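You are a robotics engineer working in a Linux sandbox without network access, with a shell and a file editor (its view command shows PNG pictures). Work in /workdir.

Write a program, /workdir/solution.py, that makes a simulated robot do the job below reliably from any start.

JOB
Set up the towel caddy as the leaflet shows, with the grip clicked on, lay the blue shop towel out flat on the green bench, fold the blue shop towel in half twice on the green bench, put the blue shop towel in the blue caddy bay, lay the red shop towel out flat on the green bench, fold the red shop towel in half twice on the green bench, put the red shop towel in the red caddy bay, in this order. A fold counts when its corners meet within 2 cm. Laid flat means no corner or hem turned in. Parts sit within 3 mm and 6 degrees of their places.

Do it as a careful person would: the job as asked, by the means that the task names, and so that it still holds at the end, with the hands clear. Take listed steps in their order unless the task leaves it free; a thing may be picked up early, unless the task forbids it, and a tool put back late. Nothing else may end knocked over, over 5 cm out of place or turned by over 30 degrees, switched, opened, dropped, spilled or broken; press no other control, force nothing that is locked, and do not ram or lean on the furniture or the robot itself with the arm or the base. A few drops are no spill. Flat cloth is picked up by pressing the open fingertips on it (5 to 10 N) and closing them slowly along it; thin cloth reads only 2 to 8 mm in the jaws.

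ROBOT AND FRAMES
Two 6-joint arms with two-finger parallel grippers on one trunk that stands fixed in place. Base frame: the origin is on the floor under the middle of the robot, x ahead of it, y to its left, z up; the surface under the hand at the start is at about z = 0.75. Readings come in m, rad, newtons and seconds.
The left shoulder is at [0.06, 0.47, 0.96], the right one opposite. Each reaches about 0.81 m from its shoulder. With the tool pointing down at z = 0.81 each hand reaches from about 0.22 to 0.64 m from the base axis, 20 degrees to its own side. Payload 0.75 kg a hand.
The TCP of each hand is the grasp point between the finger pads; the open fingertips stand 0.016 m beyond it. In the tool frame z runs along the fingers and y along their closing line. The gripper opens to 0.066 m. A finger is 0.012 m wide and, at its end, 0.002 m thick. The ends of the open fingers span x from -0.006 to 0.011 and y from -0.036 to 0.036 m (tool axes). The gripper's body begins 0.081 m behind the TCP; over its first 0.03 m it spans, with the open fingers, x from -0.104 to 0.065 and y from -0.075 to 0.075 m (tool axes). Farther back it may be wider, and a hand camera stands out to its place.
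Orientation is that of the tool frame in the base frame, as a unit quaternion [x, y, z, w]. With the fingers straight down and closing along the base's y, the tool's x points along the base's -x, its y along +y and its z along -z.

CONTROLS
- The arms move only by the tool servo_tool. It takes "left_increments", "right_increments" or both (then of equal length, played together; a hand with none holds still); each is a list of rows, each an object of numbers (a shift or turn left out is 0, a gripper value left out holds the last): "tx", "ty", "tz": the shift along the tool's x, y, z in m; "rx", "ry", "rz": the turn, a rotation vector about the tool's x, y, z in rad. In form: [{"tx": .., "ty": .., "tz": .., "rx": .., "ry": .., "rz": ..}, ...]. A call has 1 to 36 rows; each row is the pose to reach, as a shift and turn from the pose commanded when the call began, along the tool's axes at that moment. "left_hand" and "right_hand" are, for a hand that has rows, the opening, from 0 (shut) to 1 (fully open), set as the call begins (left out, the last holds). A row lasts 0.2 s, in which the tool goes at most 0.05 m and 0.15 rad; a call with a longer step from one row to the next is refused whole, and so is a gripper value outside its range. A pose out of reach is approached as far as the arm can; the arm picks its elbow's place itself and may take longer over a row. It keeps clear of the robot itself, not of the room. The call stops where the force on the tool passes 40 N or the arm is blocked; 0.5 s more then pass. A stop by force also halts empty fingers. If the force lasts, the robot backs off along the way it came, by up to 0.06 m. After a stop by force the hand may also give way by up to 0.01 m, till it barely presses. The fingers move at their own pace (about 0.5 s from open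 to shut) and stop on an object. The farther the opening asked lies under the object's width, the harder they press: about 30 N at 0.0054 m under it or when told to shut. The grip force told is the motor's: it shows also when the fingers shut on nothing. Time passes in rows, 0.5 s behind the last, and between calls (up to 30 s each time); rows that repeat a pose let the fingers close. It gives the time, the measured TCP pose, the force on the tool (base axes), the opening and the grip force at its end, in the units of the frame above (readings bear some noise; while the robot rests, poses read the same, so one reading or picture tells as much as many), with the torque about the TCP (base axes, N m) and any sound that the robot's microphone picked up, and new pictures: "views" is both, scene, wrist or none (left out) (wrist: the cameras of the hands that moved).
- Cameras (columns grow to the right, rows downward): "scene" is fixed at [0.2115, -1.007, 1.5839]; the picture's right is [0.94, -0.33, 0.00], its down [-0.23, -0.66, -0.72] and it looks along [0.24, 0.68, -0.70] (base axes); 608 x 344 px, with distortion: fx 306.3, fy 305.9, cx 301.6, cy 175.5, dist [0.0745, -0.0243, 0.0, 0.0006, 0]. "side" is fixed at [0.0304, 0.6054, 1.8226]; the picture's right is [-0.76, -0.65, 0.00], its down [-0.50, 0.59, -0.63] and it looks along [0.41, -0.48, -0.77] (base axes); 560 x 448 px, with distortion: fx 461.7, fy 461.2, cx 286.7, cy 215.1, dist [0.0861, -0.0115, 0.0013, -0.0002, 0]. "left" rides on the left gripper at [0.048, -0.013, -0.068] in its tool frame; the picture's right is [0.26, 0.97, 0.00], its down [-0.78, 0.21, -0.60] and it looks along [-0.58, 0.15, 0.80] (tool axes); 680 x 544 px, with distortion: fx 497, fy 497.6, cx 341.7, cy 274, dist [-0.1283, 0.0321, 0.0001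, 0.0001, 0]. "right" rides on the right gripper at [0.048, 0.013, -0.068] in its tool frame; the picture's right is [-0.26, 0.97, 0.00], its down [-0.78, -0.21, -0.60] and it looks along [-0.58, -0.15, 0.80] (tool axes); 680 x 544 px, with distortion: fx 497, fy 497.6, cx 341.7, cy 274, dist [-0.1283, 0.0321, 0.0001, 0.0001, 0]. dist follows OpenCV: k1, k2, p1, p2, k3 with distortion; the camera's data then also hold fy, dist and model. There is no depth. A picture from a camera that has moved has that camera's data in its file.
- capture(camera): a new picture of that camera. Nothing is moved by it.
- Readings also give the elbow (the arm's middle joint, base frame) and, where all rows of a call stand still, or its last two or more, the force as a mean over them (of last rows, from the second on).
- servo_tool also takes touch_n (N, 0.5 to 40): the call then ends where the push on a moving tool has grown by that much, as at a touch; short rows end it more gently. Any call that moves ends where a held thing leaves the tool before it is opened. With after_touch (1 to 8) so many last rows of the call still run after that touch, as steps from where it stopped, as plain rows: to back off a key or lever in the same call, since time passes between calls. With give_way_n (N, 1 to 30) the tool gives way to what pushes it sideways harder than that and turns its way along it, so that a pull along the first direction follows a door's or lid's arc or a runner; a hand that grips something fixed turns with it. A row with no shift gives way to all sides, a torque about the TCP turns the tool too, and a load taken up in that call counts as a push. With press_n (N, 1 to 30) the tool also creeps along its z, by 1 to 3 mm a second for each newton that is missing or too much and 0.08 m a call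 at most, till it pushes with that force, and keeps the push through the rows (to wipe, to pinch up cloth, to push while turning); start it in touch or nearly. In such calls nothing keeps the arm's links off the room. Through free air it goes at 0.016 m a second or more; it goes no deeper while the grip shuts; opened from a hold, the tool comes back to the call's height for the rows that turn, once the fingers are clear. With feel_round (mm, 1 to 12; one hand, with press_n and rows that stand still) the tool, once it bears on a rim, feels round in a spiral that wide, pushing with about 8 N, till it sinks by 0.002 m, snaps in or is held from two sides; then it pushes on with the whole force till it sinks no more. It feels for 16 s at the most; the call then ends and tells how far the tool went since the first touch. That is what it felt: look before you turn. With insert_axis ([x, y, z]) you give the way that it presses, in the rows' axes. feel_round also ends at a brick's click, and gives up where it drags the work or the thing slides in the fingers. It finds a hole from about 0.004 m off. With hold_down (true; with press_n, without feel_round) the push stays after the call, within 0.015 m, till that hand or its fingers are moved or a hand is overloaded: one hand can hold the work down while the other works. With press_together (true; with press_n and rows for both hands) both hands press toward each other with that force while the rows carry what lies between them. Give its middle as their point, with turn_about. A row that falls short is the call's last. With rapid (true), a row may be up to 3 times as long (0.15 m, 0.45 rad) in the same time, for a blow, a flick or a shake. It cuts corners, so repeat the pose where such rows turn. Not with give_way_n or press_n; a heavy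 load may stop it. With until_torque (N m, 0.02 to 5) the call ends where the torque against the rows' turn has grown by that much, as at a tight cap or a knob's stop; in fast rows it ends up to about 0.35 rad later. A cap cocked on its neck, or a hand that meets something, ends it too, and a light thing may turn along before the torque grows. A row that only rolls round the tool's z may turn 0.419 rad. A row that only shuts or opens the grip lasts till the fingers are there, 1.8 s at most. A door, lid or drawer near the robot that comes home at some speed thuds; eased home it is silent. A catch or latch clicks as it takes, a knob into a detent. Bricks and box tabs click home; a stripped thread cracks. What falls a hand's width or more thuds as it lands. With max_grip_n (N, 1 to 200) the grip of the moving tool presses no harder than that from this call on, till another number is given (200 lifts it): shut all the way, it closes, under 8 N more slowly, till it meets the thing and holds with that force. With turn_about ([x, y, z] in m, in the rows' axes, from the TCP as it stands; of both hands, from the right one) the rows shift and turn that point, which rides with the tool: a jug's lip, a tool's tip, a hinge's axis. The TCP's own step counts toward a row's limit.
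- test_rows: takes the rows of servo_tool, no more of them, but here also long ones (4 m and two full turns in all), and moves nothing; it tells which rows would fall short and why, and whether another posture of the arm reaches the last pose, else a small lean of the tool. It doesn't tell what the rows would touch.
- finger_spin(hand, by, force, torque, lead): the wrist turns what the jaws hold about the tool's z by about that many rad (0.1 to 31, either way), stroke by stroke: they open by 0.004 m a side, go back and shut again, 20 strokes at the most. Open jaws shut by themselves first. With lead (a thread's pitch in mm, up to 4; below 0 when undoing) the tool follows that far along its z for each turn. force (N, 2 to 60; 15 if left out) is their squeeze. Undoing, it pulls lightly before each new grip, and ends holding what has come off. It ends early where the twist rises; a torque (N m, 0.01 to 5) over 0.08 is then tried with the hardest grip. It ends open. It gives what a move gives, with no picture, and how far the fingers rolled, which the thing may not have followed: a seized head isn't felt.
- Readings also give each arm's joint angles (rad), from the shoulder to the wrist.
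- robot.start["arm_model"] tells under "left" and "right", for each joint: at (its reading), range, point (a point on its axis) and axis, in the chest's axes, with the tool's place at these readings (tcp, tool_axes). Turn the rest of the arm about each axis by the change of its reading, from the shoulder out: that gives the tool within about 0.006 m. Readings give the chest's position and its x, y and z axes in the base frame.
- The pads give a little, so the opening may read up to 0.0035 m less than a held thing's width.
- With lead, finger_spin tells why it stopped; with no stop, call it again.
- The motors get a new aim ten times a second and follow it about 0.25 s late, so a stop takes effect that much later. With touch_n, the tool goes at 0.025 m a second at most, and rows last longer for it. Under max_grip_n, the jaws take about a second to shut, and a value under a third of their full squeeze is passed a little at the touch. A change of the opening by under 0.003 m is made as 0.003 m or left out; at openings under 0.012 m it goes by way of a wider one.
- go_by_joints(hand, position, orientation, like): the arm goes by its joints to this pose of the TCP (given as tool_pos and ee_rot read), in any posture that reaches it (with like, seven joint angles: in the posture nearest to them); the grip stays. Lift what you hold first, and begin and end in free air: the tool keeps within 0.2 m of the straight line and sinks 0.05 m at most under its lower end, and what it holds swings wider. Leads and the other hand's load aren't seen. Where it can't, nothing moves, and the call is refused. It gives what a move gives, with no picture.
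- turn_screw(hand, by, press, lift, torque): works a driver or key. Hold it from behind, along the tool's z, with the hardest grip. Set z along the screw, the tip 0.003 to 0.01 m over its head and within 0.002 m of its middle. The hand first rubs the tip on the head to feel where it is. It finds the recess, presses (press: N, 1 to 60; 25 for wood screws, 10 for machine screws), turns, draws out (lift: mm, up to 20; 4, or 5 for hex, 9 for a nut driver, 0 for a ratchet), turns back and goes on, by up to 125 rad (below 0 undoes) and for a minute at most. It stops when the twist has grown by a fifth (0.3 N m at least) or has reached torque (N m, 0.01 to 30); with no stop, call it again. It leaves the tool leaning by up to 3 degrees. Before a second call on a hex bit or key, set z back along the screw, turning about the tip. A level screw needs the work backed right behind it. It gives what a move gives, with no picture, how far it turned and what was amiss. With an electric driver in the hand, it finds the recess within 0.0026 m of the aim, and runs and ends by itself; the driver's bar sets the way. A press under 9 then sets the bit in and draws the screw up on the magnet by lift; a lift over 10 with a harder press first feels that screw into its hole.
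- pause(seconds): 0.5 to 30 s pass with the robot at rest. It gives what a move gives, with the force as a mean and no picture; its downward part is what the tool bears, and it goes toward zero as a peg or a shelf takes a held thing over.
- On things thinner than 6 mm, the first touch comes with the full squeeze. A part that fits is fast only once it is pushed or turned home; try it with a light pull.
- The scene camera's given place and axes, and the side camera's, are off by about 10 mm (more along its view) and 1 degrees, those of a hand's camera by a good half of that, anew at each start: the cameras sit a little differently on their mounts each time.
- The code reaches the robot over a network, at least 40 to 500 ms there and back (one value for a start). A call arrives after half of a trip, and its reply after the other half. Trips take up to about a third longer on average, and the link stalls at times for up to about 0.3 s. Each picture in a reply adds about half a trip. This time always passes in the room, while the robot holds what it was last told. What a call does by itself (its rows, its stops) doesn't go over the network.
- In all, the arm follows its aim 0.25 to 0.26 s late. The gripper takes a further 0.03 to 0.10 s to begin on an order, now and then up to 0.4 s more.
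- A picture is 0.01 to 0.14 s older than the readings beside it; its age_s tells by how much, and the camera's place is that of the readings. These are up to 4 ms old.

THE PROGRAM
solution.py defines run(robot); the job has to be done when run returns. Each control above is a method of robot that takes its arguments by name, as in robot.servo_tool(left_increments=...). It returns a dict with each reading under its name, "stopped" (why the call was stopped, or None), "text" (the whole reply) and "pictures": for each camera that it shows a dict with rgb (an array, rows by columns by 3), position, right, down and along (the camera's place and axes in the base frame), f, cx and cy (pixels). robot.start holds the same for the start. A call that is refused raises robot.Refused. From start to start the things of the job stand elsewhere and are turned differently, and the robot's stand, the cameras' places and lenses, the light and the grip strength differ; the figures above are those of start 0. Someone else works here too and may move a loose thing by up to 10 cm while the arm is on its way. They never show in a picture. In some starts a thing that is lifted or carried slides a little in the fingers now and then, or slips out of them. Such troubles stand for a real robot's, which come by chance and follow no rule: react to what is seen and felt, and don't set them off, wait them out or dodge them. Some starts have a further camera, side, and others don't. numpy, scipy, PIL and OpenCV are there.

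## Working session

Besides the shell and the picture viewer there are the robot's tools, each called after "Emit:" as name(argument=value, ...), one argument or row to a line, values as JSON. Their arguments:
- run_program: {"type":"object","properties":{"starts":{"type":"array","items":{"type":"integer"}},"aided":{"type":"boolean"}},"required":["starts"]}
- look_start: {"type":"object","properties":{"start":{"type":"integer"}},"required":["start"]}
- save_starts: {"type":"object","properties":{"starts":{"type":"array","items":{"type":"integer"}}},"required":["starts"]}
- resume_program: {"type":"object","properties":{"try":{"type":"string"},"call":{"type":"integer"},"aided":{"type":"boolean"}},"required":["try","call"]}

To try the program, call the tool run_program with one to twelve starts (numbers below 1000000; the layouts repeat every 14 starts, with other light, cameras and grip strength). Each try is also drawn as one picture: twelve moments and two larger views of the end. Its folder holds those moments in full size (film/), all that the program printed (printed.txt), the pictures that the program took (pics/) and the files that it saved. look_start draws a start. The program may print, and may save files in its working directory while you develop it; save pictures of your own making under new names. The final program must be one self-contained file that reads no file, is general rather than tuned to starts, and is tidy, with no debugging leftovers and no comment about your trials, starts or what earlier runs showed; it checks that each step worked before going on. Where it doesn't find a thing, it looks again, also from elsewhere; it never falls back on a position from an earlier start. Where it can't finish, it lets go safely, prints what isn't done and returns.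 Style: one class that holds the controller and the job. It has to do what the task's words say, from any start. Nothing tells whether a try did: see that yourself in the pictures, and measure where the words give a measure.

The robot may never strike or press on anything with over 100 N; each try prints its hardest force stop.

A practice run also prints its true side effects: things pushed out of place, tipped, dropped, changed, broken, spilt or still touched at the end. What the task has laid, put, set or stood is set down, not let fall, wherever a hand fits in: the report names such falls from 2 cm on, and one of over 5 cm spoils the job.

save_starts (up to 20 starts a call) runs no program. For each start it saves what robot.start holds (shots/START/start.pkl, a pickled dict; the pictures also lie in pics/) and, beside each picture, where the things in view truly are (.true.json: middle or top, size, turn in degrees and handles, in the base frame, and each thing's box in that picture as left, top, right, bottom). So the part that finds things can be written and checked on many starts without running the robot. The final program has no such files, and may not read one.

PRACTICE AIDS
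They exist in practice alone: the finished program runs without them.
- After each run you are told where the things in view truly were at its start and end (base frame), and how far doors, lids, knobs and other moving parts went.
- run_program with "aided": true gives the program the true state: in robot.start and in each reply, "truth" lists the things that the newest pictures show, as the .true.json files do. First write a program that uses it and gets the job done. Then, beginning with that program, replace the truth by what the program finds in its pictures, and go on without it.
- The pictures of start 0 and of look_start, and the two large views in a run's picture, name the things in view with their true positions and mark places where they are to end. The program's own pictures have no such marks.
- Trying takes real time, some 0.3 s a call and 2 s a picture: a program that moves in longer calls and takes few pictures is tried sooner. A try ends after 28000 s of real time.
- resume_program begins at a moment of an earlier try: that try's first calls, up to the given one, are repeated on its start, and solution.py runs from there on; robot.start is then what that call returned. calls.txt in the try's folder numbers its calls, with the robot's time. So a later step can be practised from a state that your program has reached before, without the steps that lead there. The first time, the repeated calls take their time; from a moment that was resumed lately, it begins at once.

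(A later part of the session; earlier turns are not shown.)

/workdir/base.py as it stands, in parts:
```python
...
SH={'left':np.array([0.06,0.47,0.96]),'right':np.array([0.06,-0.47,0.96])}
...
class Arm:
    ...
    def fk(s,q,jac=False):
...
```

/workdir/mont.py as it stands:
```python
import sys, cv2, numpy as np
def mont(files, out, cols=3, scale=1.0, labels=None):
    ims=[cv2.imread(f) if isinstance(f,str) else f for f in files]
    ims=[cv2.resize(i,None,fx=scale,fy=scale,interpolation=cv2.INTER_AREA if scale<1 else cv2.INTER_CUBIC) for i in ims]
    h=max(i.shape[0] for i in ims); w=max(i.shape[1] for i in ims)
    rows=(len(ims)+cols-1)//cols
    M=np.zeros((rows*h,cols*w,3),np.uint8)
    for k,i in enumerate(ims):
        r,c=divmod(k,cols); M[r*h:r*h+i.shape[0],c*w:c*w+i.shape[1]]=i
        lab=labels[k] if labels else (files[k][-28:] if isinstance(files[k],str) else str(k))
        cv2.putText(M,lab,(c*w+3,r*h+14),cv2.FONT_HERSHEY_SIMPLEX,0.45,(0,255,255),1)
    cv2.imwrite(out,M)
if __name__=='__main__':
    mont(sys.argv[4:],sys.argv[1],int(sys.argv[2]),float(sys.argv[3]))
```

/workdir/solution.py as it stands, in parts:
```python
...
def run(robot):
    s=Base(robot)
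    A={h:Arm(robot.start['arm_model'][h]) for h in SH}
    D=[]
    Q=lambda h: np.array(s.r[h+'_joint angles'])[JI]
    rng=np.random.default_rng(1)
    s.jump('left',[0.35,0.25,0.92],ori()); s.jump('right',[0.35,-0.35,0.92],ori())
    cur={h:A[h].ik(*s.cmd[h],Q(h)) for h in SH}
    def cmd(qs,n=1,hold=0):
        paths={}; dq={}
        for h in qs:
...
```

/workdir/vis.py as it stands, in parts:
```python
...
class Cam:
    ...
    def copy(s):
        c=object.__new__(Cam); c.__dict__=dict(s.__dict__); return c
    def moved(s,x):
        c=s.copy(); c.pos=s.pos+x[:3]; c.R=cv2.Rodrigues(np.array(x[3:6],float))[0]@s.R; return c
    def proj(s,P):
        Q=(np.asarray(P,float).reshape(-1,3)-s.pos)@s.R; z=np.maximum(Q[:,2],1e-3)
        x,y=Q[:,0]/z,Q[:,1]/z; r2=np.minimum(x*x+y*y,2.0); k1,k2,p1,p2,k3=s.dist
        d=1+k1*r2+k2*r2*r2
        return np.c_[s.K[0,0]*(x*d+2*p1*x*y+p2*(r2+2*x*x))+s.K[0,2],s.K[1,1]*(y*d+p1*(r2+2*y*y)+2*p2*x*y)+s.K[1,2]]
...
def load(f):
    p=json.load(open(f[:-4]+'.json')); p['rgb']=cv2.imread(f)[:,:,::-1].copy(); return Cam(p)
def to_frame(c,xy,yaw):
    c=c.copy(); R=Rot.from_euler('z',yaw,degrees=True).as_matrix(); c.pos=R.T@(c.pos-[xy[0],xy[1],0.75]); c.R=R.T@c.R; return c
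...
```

View /workdir/v/a.png

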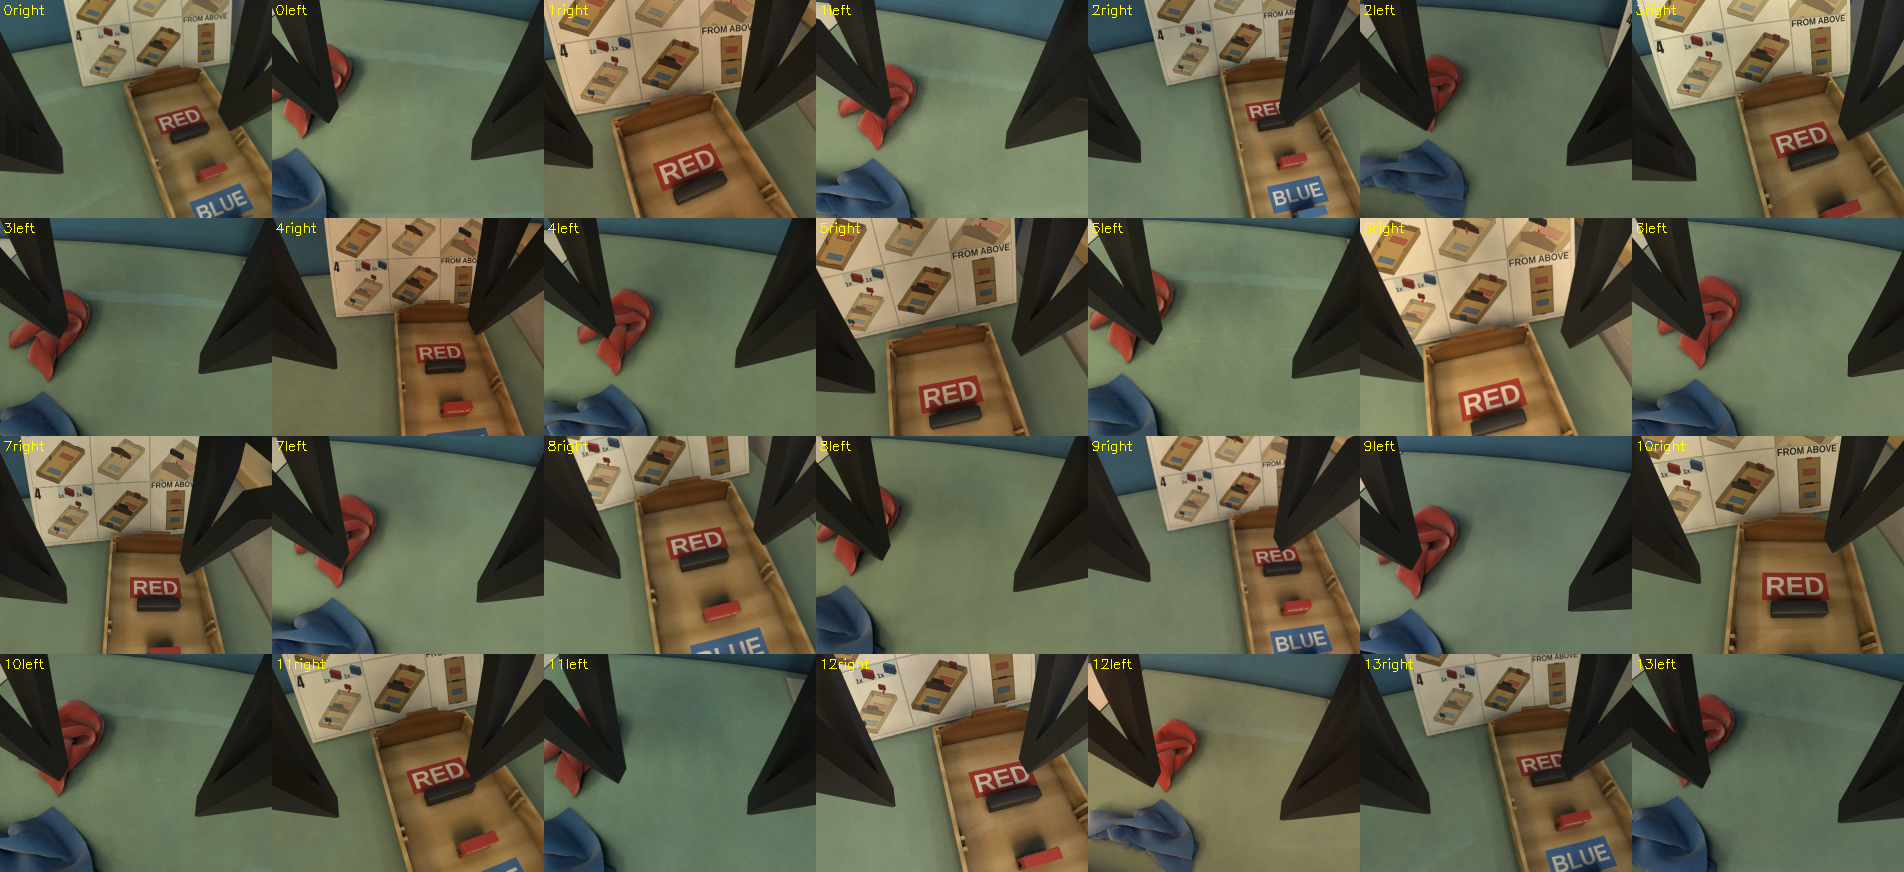

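View /workdir/v/b.png

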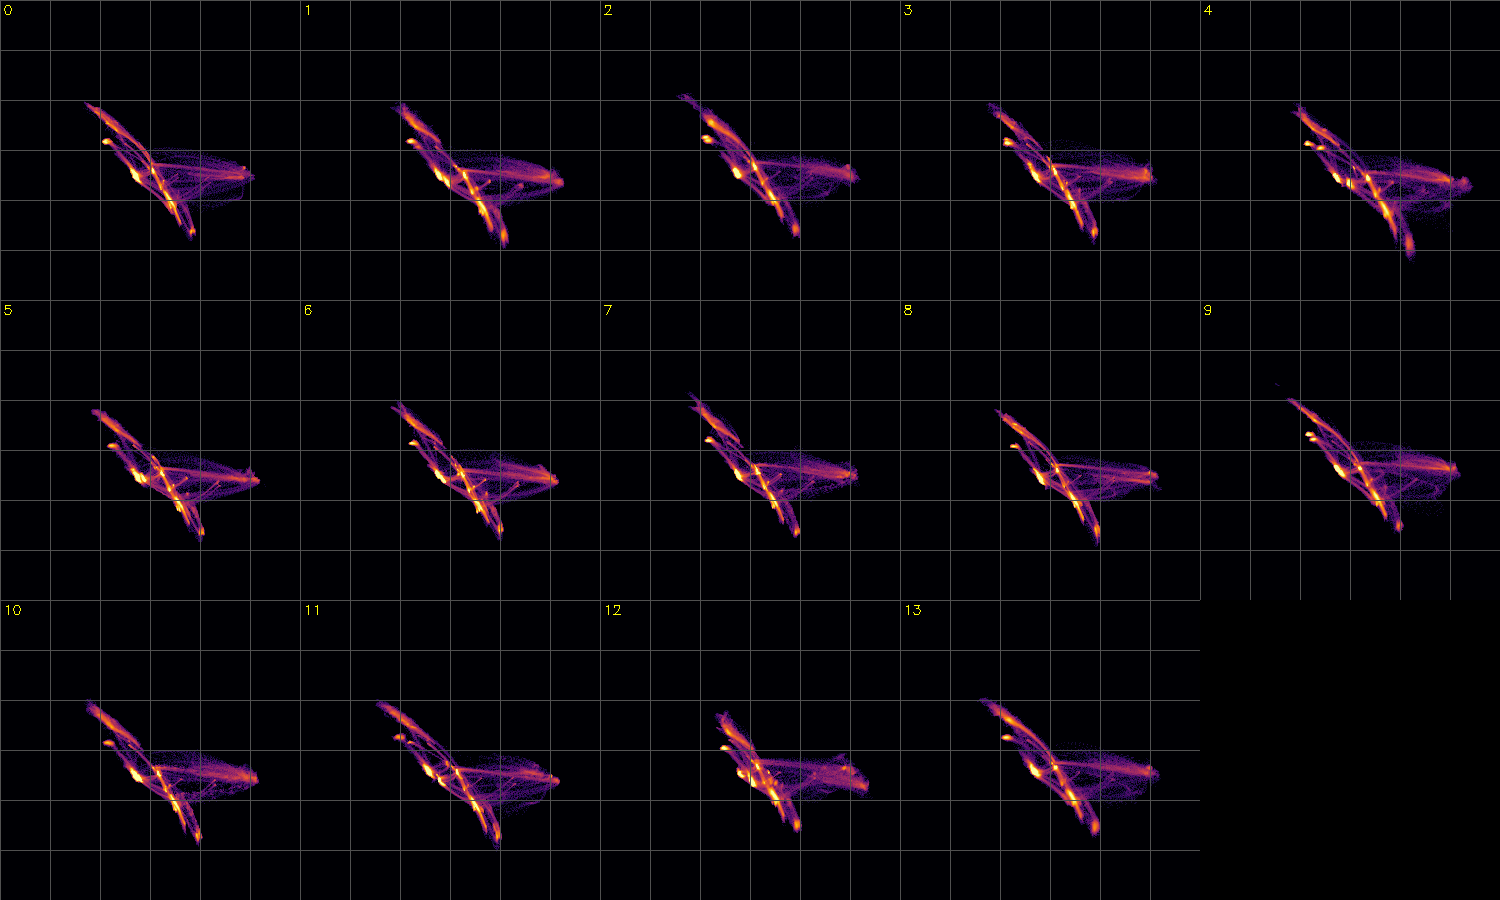

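```bash
cd /workdir; cat >> vis.py <<'E'

def chroma(rgb,sig=0.8):
    im=cv2.GaussianBlur(rgb.astype(np.float32),(0,0),sig)+2
    return np.log(im[...,0]/im[...,1]),np.log(im[...,2]/im[...,1]),im.max(2)
def gains(rgb):
    a,b,v=chroma(rgb,2); m=(v>60)&(a>-0.32)&(a<0.1)&(b>-0.45)&(b<-0.08)&(a+b<-0.22)
    return np.exp([-0.13-np.median(a[m]),0,-0.25-np.median(b[m])])
def classes(rgb):
    a,b,v=chroma(rgb)
    lit=v>38
    return dict(red=(a>0.55)&(a+b>0.2)&lit, blue=(b>0.12)&(a<-0.22)&lit&(b>-0.35*a), wood=(a>0.1)&(b<-0.33)&(a+b<0.0)&lit,
                green=(a<0.0)&(a+b<-0.18)&(b<0.1)&(v>20), dark=(v<62)&(np.abs(a-0.02)<0.2)&(np.abs(b+0.1)<0.22))
def samp(img,uv):
    return cv2.remap(img,uv[...,0].astype(np.float32),uv[...,1].astype(np.float32),cv2.INTER_LINEAR,borderValue=0)
def find_edges(c,img,C,P,T,N,cin,cout,reach):
    """P points, T tangents, N outward directions. Returns found pixel, normal, ok."""
    uv=c.proj(P); t=c.proj(P+T*1e-3)-uv; t/=np.linalg.norm(t,axis=1)[:,None]+1e-12
    n=np.c_[-t[:,1],t[:,0]]; n*=np.sign(((c.proj(P+N*1e-3)-uv)*n).sum(1))[:,None]
    ks=np.arange(-reach-5,reach+5.1,0.5); L=uv[:,None]+n[:,None]*ks[None,:,None]
    I=samp(C[cin],L); O=samp(C[cout],L)
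    m=len(ks)-20
    sc=np.minimum(np.mean([I[:,k:k+m] for k in range(1,7)],0),np.mean([O[:,k:k+m] for k in range(14,20)],0))
    col=samp(img,L)
    g=np.linalg.norm(col[:,12:12+m]-col[:,8:8+m],axis=2)
    k=np.argmax((sc>0.75)*g*(1-0.5*np.abs(ks[10:10+m])/reach),1); i=np.arange(len(P))
    ok=(sc[i,k]>0.75)&((P-c.pos)@c.R[:,2]>0.03)
    W=col[i[:,None],k[:,None]+np.arange(4,17)]
    d=W[:,-2:].mean(1)-W[:,:2].mean(1); f=((W-W[:,:2].mean(1)[:,None])*d[:,None]).sum(2)/((d*d).sum(1)+1e-6)[:,None]
    off=ks[k+10]+(6.5-np.clip(f,0,1).sum(1))*0.5
    return uv+n*off[:,None],n,ok
def seg(a,b,N,cin,cout,step=0.004,trim=0.002):
    a=np.array(a,float);b=np.array(b,float);L=np.linalg.norm(b-a);T=(b-a)/L
    P=a+T*np.linspace(trim,L-trim,max(2,int(L/step)))[:,None]
    return P,np.tile(T,(len(P),1)),np.tile(np.array(N,float),(len(P),1)),cin,cout
def caddy_edges(c,G):
    E=[]
    for col,u in (('red',G[0]),('blue',G[1])):
        a,b,z=G[2],G[3],0.006+G[4]
        E+=[seg((u-a,-b,z),(u-a,b,z),(-1,0,0),col,'wood'),seg((u+a,-b,z),(u+a,b,z),(1,0,0),col,'wood'),seg((u-a,-b,z),(u+a,-b,z),(0,-1,0),col,'wood',0.003),seg((u-a,b,z),(u+a,b,z),(0,1,0),col,'wood',0.003)]
    for sg in (-1,1):
        z=0.045 if sg*c.pos[1]<0.101 else 0
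        E.append(seg((-.206,sg*.101,z),(.206,sg*.101,z),(0,sg,1 if z else -1),'wood','green',0.006))
        for su in (-1,1):
            z=0.045 if su*c.pos[0]<0.206 else 0
            E.append(seg((su*.206,sg*.035,z),(su*.206,sg*.101,z),(su,0,1 if z else -1),'wood','green',0.005))
    return E
def prep(c,g):
    c.img=cv2.GaussianBlur(c.rgb.astype(np.float32)*g.astype(np.float32),(0,0),0.6); c.C={k:v.astype(np.float32) for k,v in classes(c.rgb*g).items()}; return c
def fit_pose(c,G,reaches=(50,30,15,8,4),prior=(0.02,0.06)):
    x=np.zeros(6); W=np.array([1/prior[0]]*3+[1/prior[1]]*3)
    for reach in reaches:
        cc=c.moved(x); obs=[]
        for k,(P,T,N,ci,co) in enumerate(caddy_edges(cc,G)):
            uv,n,ok=find_edges(cc,c.img,c.C,P,T,N,ci,co,reach); obs.append((P[ok],uv[ok],n[ok],np.full(ok.sum(),k),np.nonzero(ok)[0]))
        P,uv,n,ids,idx=[np.concatenate(a) for a in zip(*obs)]
        if len(P)<15: return None
        res=lambda x:((c.moved(x).proj(P)-uv)*n).sum(1)
        for scale in (reach/2,reach/4,reach/8,reach/8):
            r=res(x); J=np.array([(res(x+e*1e-5)-r)/1e-5 for e in np.eye(6)]).T
            w=1/(1+(r/scale)**2)/max(scale,1.0)**2
            x=x-np.linalg.solve(J.T@(J*w[:,None])+np.diag(W**2),J.T@(w*r)+W**2*x)
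    r=res(x); cov=np.linalg.inv(J.T@(J*w[:,None])+np.diag(W**2))
    return dict(x=x,cam=c.moved(x),r=r,P=P,uv=uv,n=n,ids=ids,idx=idx,cov=cov)
E
cat > t1.py <<'E'
from vis import *
from mont import mont
import pickle
from scipy.optimize import least_squares
np.set_printoptions(linewidth=200,suppress=True,precision=1)
TR={0:((0.417,-0.388),4),3:((0.408,-0.375),-1),7:((0.423,-0.407),-10)}
G=np.array([0.0942,-0.0992,0.025,0.055,0.0])
cams=[]
for st,(xy,yaw) in TR.items():
    fs=sorted(glob.glob(f'runs/005_start{st}/pics/*_right.png')); g=gains(load(fs[0]).rgb)
    for f in fs[1:]: 
        c=to_frame(load(f),xy,yaw); c.st=st;c.f=f; c.g=g; cams.append(c)
for it in range(2):
    F=[]
    for c in cams:
        f=fit_pose(prep(c.copy(),c.g),G)
        if f: f['cam'].img=f['cam'].C=None
        F.append(f)
    good=[(c,f) for c,f in zip(cams,F) if f and (np.abs(f['r'])<2).sum()>70]
    H=np.zeros((5,5));b=np.zeros(5)
    for c,f in good:
        def res(x,G):
            cc=f['cam'].moved(x); E=caddy_edges(f['cam'],G); P=np.array([E[k][0][min(i,len(E[k][0])-1)] for k,i in zip(f['ids'],f['idx'])]); return ((cc.proj(P)-f['uv'])*f['n']).sum(1)
        r=res(np.zeros(6),G); J=np.array([(res(e[:6]*1e-6,G+e[6:]*1e-6)-r)/1e-6 for e in np.eye(11)]).T
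        w=1/(1+(r/1.0)**2); A=J.T@(J*w[:,None]); g=J.T@(w*r); Ai=np.linalg.inv(A[:6,:6]+np.eye(6)*100)
        H+=A[6:,6:]-A[6:,:6]@Ai@A[:6,6:]; b+=g[6:]-A[6:,:6]@Ai@g[:6]
    G=G-np.linalg.solve(H,b); print(len(good),(G*1000).tolist(),np.median([np.median(np.abs(f['r'])) for c,f in good]))
pickle.dump([(c.st,c.f,c.pos,c.R,f['cam'].pos,f['cam'].R,f['cov'],f['r']) for c,f in zip(cams,F) if f],open('fits.pkl','wb'))
for c,f in list(zip(cams,F))[:40]:
    if f: print(c.f[-13:-10],len(f['r']),f"{np.median(np.abs(f['r'])):.2f}",f['x'][:3]*1000,np.degrees(f['x'][3:]),'camframe',c.R.T@f['x'][:3]*1000,c.R.T@np.degrees(f['x'][3:]),'sd',np.sqrt(np.diag(f['cov']))[:3]*1000)
E
time python3 t1.py
```

```text
111 [94.06280757422225, -99.86513996316192, 24.951588920502946, 54.98699205954095, 0.6284289727873672] 0.11738380559426391
111 [94.03470075691192, -99.94134876023061, 24.944426237526738, 54.9785252669394, 0.7092061449427154] 0.06863071797195916
006 137 0.07 [  7.7  -1.6 -15.8] [2.2 0.4 1.4] camframe [ 1.4  0.2 17.6] [ 0.6  2.6 -0.4] sd [0.5 0.9 0.2]
010 110 0.06 [ 11.2  -5.1 -12.9] [1.6 0.1 1.2] camframe [ 0.7  1.  17.8] [ 0.9  1.8 -0. ] sd [0.7 1.2 0.6]
014 76 0.05 [ -5.2   1.8 -19.5] [1.1 1.5 0.8] camframe [ 5.6 -3.3 19.2] [-0.8  1.9 -0.4] sd [4.7 1.1 0.4]
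018 120 0.09 [  9.6   2.9 -14.3] [ 2.  -0.5  1.2] camframe [ 2.3  0.2 17.3] [-0.2  2.4  0.1] sd [0.6 1.4 0.8]
022 138 0.05 [  2.3  -9.6 -14.9] [ 3.5 -0.9  1. ] camframe [ 0.6  5.1 17.1] [ 2.4  2.8 -0.8] sd [0.3 1.4 0.2]
026 155 0.05 [  4.2  -1.9 -16.7] [2.6 0.1 0.7] camframe [ 3.   0.2 17. ] [ 1.1  2.4 -0.3] sd [0.4 0.9 0.3]
030 107 0.05 [  5.9  -0.5 -15.8] [ 2.6 -0.4  0.9] camframe [ 1.6  1.4 16.8] [ 0.7  2.7 -0.2] sd [0.7 1.3 0.5]
034 167 0.10 [  6.8  -8.8 -14.4] [1.6 0.3 0.9] camframe [ 3.5  1.2 17.8] [ 1.5  0.9 -0.6] sd [0.4 0.3 0.4]
038 132 0.06 [  1.2  -9.5 -14.3] [ 2.1 -0.8  1. ] camframe [ 3.6  3.  16.6] [ 1.9  1.3 -0.9] sd [0.5 0.8 0.5]
042 133 0.06 [ -0.9   9.7 -17. ] [1.8 0.3 1.4] camframe [ 3.7 -1.9 19.1] [-1.6  1.5 -0.7] sd [0.6 1.6 0.8]
046 63 0.16 [ 13.2  -1.  -14.6] [1.1 1.1 1.6] camframe [ 3.2  0.4 19.4] [ 1.   1.8 -0.7] sd [3.4 2.6 1. ]
050 115 0.05 [  2.5  -3.1 -16.8] [2.8 0.6 0.5] camframe [ 2.1  0.6 17.1] [ 1.2  2.6 -0.4] sd [0.5 0.5 0.4]
054 102 0.06 [  4.6  -2.3 -16.6] [3.  0.  1.2] camframe [ 0.7  2.3 17.2] [ 0.9  3.  -0.8] sd [0.8 0.7 0.2]
058 151 0.09 [  0.7  -1.4 -19.7] [1.9 1.6 1.3] camframe [ 1.4 -5.  19.1] [-1.1  2.5 -0.7] sd [0.8 1.  0.2]
062 168 0.08 [  1.9  -2.  -17.5] [2.9 0.8 0.7] camframe [ 3.2 -0.4 17.4] [ 1.1  2.9 -0.6] sd [0.5 1.  0.3]
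066 97 0.07 [  3.9  -4.4 -16.9] [3.  0.2 1.1] camframe [-0.5  0.1 17.9] [ 0.6  3.1 -0.5] sd [4.2 1.6 2.2]
070 102 0.04 [  2.7   1.4 -17. ] [3.  0.2 0.5] camframe [ 2.6  0.8 17.1] [ 0.7  2.9 -0.3] sd [0.9 1.4 0.6]
074 133 0.12 [  7.5  -5.2 -16.1] [2.5 0.3 1.7] camframe [ 1.   2.3 18.3] [ 1.2  2.7 -1. ] sd [1.  0.7 0.4]
078 187 0.06 [ 10.5  -2.4 -13.9] [1.4 0.7 1.1] camframe [ 3.4 -1.3 17.2] [ 1.1  1.5 -0.3] sd [0.2 0.8 0.3]
082 81 0.04 [ -3.8   8.6 -17.2] [1.1 0.8 1. ] camframe [ 4.9 -1.2 18.9] [-1.   1.4 -0.4] sd [1.3 2.4 0.7]
086 110 0.04 [ 10.4  -1.6 -13.7] [ 2.  -0.5  1.1] camframe [ 1.4  1.9 17.1] [0.6 2.3 0.1] sd [0.8 1.7 0.3]
089 135 0.05 [ -0.3   5.1 -17.8] [1.4 0.7 1. ] camframe [ 3.8 -3.5 17.8] [-1.1  1.5 -0.3] sd [0.4 0.7 0.7]
093 94 0.07 [  1.1  -9.1 -15.3] [ 3.1 -0.9  0.9] camframe [ 1.7  3.  17.5] [ 2.2  2.4 -0.7] sd [0.6 2.4 0.3]
097 95 0.04 [ -1.4   8.7 -17.7] [1.1 1.1 1.1] camframe [ 5.  -1.2 19.1] [-0.7  1.7 -0.3] sd [1.6 2.2 0.4]
100 80 0.04 [ -1.4   7.2 -15.9] [1.1 0.4 1.1] camframe [ 3.3 -2.9 17. ] [-1.1  1.  -0.5] sd [0.8 1.7 0.6]
104 157 0.05 [  4.5   0.3 -16.8] [2.5 0.4 0.7] camframe [ 3.5 -0.3 17.1] [ 1.   2.5 -0.2] sd [0.5 0.8 0.4]
107 67 0.07 [  0.   9. -15.] [1.3 0.5 1.6] camframe [ 1.7 -2.1 17.3] [-1.2  1.5 -0.9] sd [5.2 4.2 0.5]
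111 105 0.07 [ 10.3   2.8 -13.8] [ 1.8 -0.3  1.1] camframe [ 2.1  0.9 17.3] [0.1 2.2 0.1] sd [0.5 1.3 0.3]
114 104 0.05 [  3.2  -7.8 -14.9] [ 1.9 -0.7  1. ] camframe [ 3.5  0.2 16.7] [ 1.8  1.2 -0.6] sd [1.  2.1 0.6]
118 147 0.04 [  9.8  -2.2 -14.4] [1.6 0.4 0.9] camframe [ 2.8 -0.4 17.3] [0.9 1.6 0. ] sd [0.2 0.7 0.3]
121 212 0.06 [  5.7   0.1 -16.3] [2.6 0.  0.9] camframe [ 3.1  0.  17. ] [ 0.8  2.6 -0.2] sd [0.3 1.2 0.2]
125 87 0.03 [  7.1  -9.  -13.7] [ 1.7 -0.6  1. ] camframe [ 3.   2.8 17.4] [ 1.4  1.4 -0.2] sd [0.9 1.8 0.4]
128 124 0.07 [  3.6  -0.3 -15.9] [ 2.8 -0.9  0.8] camframe [ 1.7  1.  16.2] [ 0.7  3.  -0.4] sd [0.5 1.1 0.1]
132 149 0.06 [ -5.5   1.6 -18.7] [1.7 1.4 1. ] camframe [ 4.2 -3.1 18.9] [-1.3  1.9 -0.8] sd [0.4 1.8 0.9]
135 90 0.06 [  0.3  12.9 -14. ] [1.7 0.  1.3] camframe [ 3.5  0.1 18.7] [-1.2  1.6 -0.7] sd [0.9 2.4 0.7]
139 191 0.06 [  9.2   1.9 -15.3] [1.6 0.3 0.9] camframe [ 3.1 -0.7 17.6] [0.4 1.8 0.1] sd [0.1 0.6 0.2]
142 195 0.07 [  2.6  -0.3 -17.1] [ 3.5 -0.6  0.8] camframe [ 1.3  1.  17.2] [ 0.6  3.5 -0.5] sd [0.5 1.1 0.3]
146 174 0.07 [  8.1  -2.5 -15.7] [1.5 1.  0.8] camframe [ 2.5 -1.  17.6] [ 1.1  1.6 -0.2] sd [0.2 0.4 0.5]
149 158 0.09 [ -0.8   0.3 -19.4] [2.2 1.4 1.4] camframe [ 1.5 -4.4 18.9] [-1.3  2.5 -0.8] sd [0.7 1.2 0.2]
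153 133 0.19 [  3.5  -9.8 -13.9] [ 5.1 -0.3  0.8] camframe [-6.7  5.4 15.1] [ 1.9  4.8 -0.3] sd [1.3 4.5 0.8]
real	0m19.908s
user	0m19.212s
sys	0m0.496s
```

```bash
cd /workdir; cat > t2.py <<'E'
from base import *
from vis import *
from scipy.optimize import least_squares
np.set_printoptions(linewidth=200,suppress=True,precision=1)
TR={0:((0.417,-0.388),4),3:((0.408,-0.375),-1),7:((0.423,-0.407),-10)}
fits=pickle.load(open('fits.pkl','rb'))
for st,(xy,yaw) in TR.items():
    A=Arm(pickle.load(open(f'shots/{st}/start.pkl','rb'))['arm_model']['right'])
    D=[x for x in pickle.load(open(f'runs/005_start{st}/D.pkl','rb')) if x[0]=='right'][1::2]
    fs=sorted(glob.glob(f'runs/005_start{st}/pics/*_right.png'))[1:]
    data=[]
    for s_,f,p0,R0,p1,R1,cov,r in fits:
        if s_!=st or np.median(np.abs(r))>0.15 or len(r)<80: continue
        d=D[fs.index(f)]; c=load(f); Rz=Rot.from_euler('z',yaw,degrees=True).as_matrix()
        B=np.kron(np.eye(2),Rz); cov=B@cov@B.T*0.1+np.diag([0.0003]*3+[0.001]*3)**2
        data.append((d[4],np.sign(d[7]),c.pos,c.R,Rz@p1+[*xy,0.75],Rz@R1,np.linalg.cholesky(np.linalg.inv(cov)).T))
    def design(q,sg,pos,R):
        p,Rt,J=A.fk(q,True); Jc=J.copy(); Jc[:3]+=np.cross(J[3:].T,pos-p).T
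        up=np.sin(q[1]+0.197); fo=np.sin(q[1]+q[2]); 
        g=J[2]  # lever of a weight at the tcp
        w=(J[2]+np.cross(J[3:].T,-0.1*Rt[:,2])[:,2])
        cols=dict(off=Jc,mount=np.kron(np.eye(2),R),sag=np.c_[Jc[:,1]*up,Jc[:,1]*fo,Jc[:,2]*fo,Jc[:,3]*w[3]*10,Jc[:,4]*w[4]*10],dir=Jc*sg,
                  sgn=np.c_[Jc[:,3]*np.tanh(w[3]*100),Jc[:,4]*np.tanh(w[4]*100)],
                  cad=np.c_[np.eye(6)[:,:2],np.r_[np.cross([0,0,1],pos-[*xy,0]),0,0,1]], gain=Jc*(q-[0.3,0.2,1.8,0,1.3,0.3]))
        return cols
    for keys in (['mount','cad'],['off','mount','cad'],['off','mount','cad','sag'],['off','mount','cad','sag','dir'],['off','mount','cad','sag','dir','sgn'],['off','mount','cad','sag','dir','sgn','gain']):
        X=[];Y=[];X0=[];Y0=[]
        for q,sg,p0,R0,p1,R1,W in data:
            C=design(q,sg,p0,R0); M=np.hstack([C[k] for k in keys]); y=np.r_[p1-p0,cv2.Rodrigues(R1@R0.T)[0].ravel()]
            X.append(W@M);Y.append(W@y);X0.append(M);Y0.append(y)
        pri=np.hstack([np.full(C[k].shape[1],{'cad':0.003}.get(k,0.03)) for k in keys])
        X=np.vstack(X);Y=np.hstack(Y); c=np.linalg.solve(X.T@X+np.diag(1/pri**2),X.T@Y)
        r=np.array(Y0)-np.array(X0)@c
        print(st,keys[-1],len(data),'rms mm',np.sqrt((r[:,:3]**2).mean(0))*1000,'mrad',np.sqrt((r[:,3:]**2).mean(0))*1000,'chi',np.std(X@c-Y).round(2))
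        if keys[-1] in('sgn','gain'):
            i=0
            for k in keys: n=C[k].shape[1]; print('    ',k,c[i:i+n]*1000); i+=n
E
python3 t2.py
```

```text
0 cad 36 rms mm [1.2 2.8 1.2] mrad [18.8  8.1  5.6] chi 5.5
0 cad 36 rms mm [0.4 0.7 0.3] mrad [3.8 1.5 0.4] chi 1.06
0 sag 36 rms mm [0.4 0.7 0.3] mrad [3.7 1.5 0.5] chi 1.01
0 dir 36 rms mm [0.4 0.7 0.3] mrad [3.6 1.5 0.5] chi 1.0
0 sgn 36 rms mm [0.4 0.7 0.3] mrad [3.5 1.5 0.5] chi 0.98
     off [-13.8  -6.8  11.6  28.9  -4.4 -23.9]
     mount [  3.6  -0.3  17.7   2.   15.8 -16.9]
     cad [ 0.1  0.1 -0.2]
     sag [ 0.3  4.1 -8.2 -1.1  0.4]
     dir [ 0.   0.2 -0.   0.3  0.  -0. ]
     sgn [1.8 0.2]
0 gain 36 rms mm [0.4 0.7 0.3] mrad [3.5 1.5 0.5] chi 0.95
     off [-14.    2.8  11.7  28.8  -5.4 -24. ]
     mount [  3.6  -0.1  17.5   2.   15.8 -16.8]
     cad [ 0.1  0.1 -0.2]
     sag [-12.5  -0.7  -7.9  -3.5   1.7]
     dir [-0.   0.1 -0.1  0.3  0.   0. ]
     sgn [1.8 0.2]
     gain [-1.8 10.5 -0.7  2.1 -0.7  0.1]
3 cad 34 rms mm [0.8 1.7 1.2] mrad [10.7  9.4  4.9] chi 4.75
3 cad 34 rms mm [0.4 0.7 0.4] mrad [3.3 1.5 0.7] chi 0.97
3 sag 34 rms mm [0.4 0.7 0.4] mrad [3.1 1.5 0.6] chi 0.93
3 dir 34 rms mm [0.4 0.7 0.4] mrad [3.  1.5 0.6] chi 0.91
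3 sgn 34 rms mm [0.4 0.7 0.4] mrad [3.  1.5 0.7] chi 0.91
     off [ -2.1   3.1  -0.3 -10.3 -21.3  12.7]
     mount [  3.1   4.8  10.   -5.4 -14.2  17.3]
     cad [-5.3  1.8 -1.2]
     sag [-0.7 -1.6  0.3  5.3  2.3]
     dir [-0.1  0.2 -0.   0.4 -0.1 -0. ]
     sgn [ 0.3 -0. ]
3 gain 34 rms mm [0.4 0.7 0.4] mrad [3.  1.6 0.6] chi 0.89
     off [ -2.1   6.    2.6 -10.4 -21.8  12.7]
     mount [  3.1   4.9   9.9  -5.5 -14.2  17.4]
     cad [-5.3  1.8 -1.1]
     sag [-6.7 -2.2 -2.7 -5.   3.9]
     dir [-0.1  0.2 -0.   0.4 -0.   0.1]
     sgn [-0.  -0.1]
     gain [-1.1  4.  -1.4 10.4 -1.4  0.3]
7 cad 36 rms mm [3.2 8.6 4.1] mrad [52.3 24.8 15.9] chi 16.98
7 cad 36 rms mm [0.6 1.  0.5] mrad [3.1 2.  0.9] chi 1.21
7 sag 36 rms mm [0.6 1.  0.4] mrad [3.1 2.  0.9] chi 1.14
7 dir 36 rms mm [0.5 0.9 0.4] mrad [3.1 2.  0.9] chi 1.11
7 sgn 36 rms mm [0.5 0.9 0.4] mrad [3.1 2.  0.9] chi 1.11
     off [ 22.   15.8 -12.6 -82.6 -12.6 -16.9]
     mount [ -4.8   7.7 -13.4  -1.4   5.7 -31.2]
     cad [-4.4  7.2 -2.7]
     sag [ -1.7 -11.8   4.1   0.9   4.2]
     dir [-0.3  0.4 -0.   0.1 -0.2  0. ]
     sgn [-0.2  0.4]
7 gain 36 rms mm [0.5 0.9 0.4] mrad [3.1 2.  0.8] chi 1.07
     off [ 22.   10.6   2.3 -82.7 -11.3 -17.3]
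     mount [ -4.7   7.7 -13.5  -1.4   5.4 -30.8]
     cad [-4.5  7.1 -2.7]
     sag [ -5.1  -3.8 -13.1  10.6  -2. ]
     dir [-0.2  0.4 -0.   0.  -0.2  0. ]
     sgn [0.2 0.1]
     gain [ -0.8   1.8  -0.9 -10.6   5.8   0.4]
```

```bash
cd /workdir; python3 - <<'E'
import pickle,numpy as np
from base import *
np.set_printoptions(linewidth=200,suppress=True,precision=2)
for st in (0,3,7):
  D=pickle.load(open(f'runs/005_start{st}/D.pkl','rb'))
  S=pickle.load(open(f'shots/{st}/start.pkl','rb'))
  for h in SH:
    A=Arm(S['arm_model'][h])
    d=[x for x in D if x[0]==h][1::2]
    X=[];Y=[]
    for x in d:
        q=x[4]; J=A.fk(q,True)[2]; M=np.linalg.inv(J.T); e=x[4]-x[2]; sg=np.sign(x[7])
        up=np.sin(q[1]+0.197); fo=np.sin(q[1]+q[2])
        Z=np.c_[-M[:,:5]*sg[:5],M[:,1]*up,M[:,1]*fo,M[:,2]*fo,M[:,:5]*e[:5]]
        X.append(Z[:3]);Y.append(x[5])
    X=np.vstack(X);Y=np.hstack(Y)
    for cols in (slice(0,8),slice(5,13)):
        c=np.linalg.lstsq(X[:,cols],Y,rcond=None)[0]
        print(st,h[0],c,np.std(X[:,cols]@c-Y).round(2),np.std(Y).round(2))
E
```

```text
0 l [0.29 2.72 0.97 0.01 0.57 0.95 0.28 0.31] 3.56 9.21
0 l [  -2.23   -2.02    0.06   38.18  170.04   39.05  223.47 -119.45] 5.53 9.21
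0 r [ 0.23  2.63  1.34 -0.14  0.58 -1.26  1.44  0.5 ] 2.47 6.83
0 r [ -1.89  -1.34  -0.73  65.84 149.91 143.55  10.53 -52.3 ] 3.19 6.83
3 l [ 0.23  2.56  1.59 -0.32  0.28  0.66  0.49  0.23] 2.32 9.99
3 l [  -1.41   -1.02   -0.42   85.1   120.66  108.03 -179.13 -161.85] 4.59 9.99
3 r [0.24 2.65 1.57 0.1  0.27 0.13 0.89 0.26] 1.47 6.94
3 r [  0.2   -0.91  -1.17  60.64  74.71 196.32  88.08 -63.11] 3.21 6.94
7 l [0.27 2.5  1.54 0.04 0.42 1.25 0.17 0.23] 2.36 9.87
7 l [ -2.07  -0.82  -0.92  55.69 114.85 169.91 -54.48 -67.16] 4.21 9.87
7 r [ 0.26  2.31  1.96  0.24  0.19 -0.35  0.99  0.38] 1.42 7.24
7 r [ -1.71  -0.44  -0.76  44.71  91.41 182.64 -10.49 -93.83] 4.01 7.24
```

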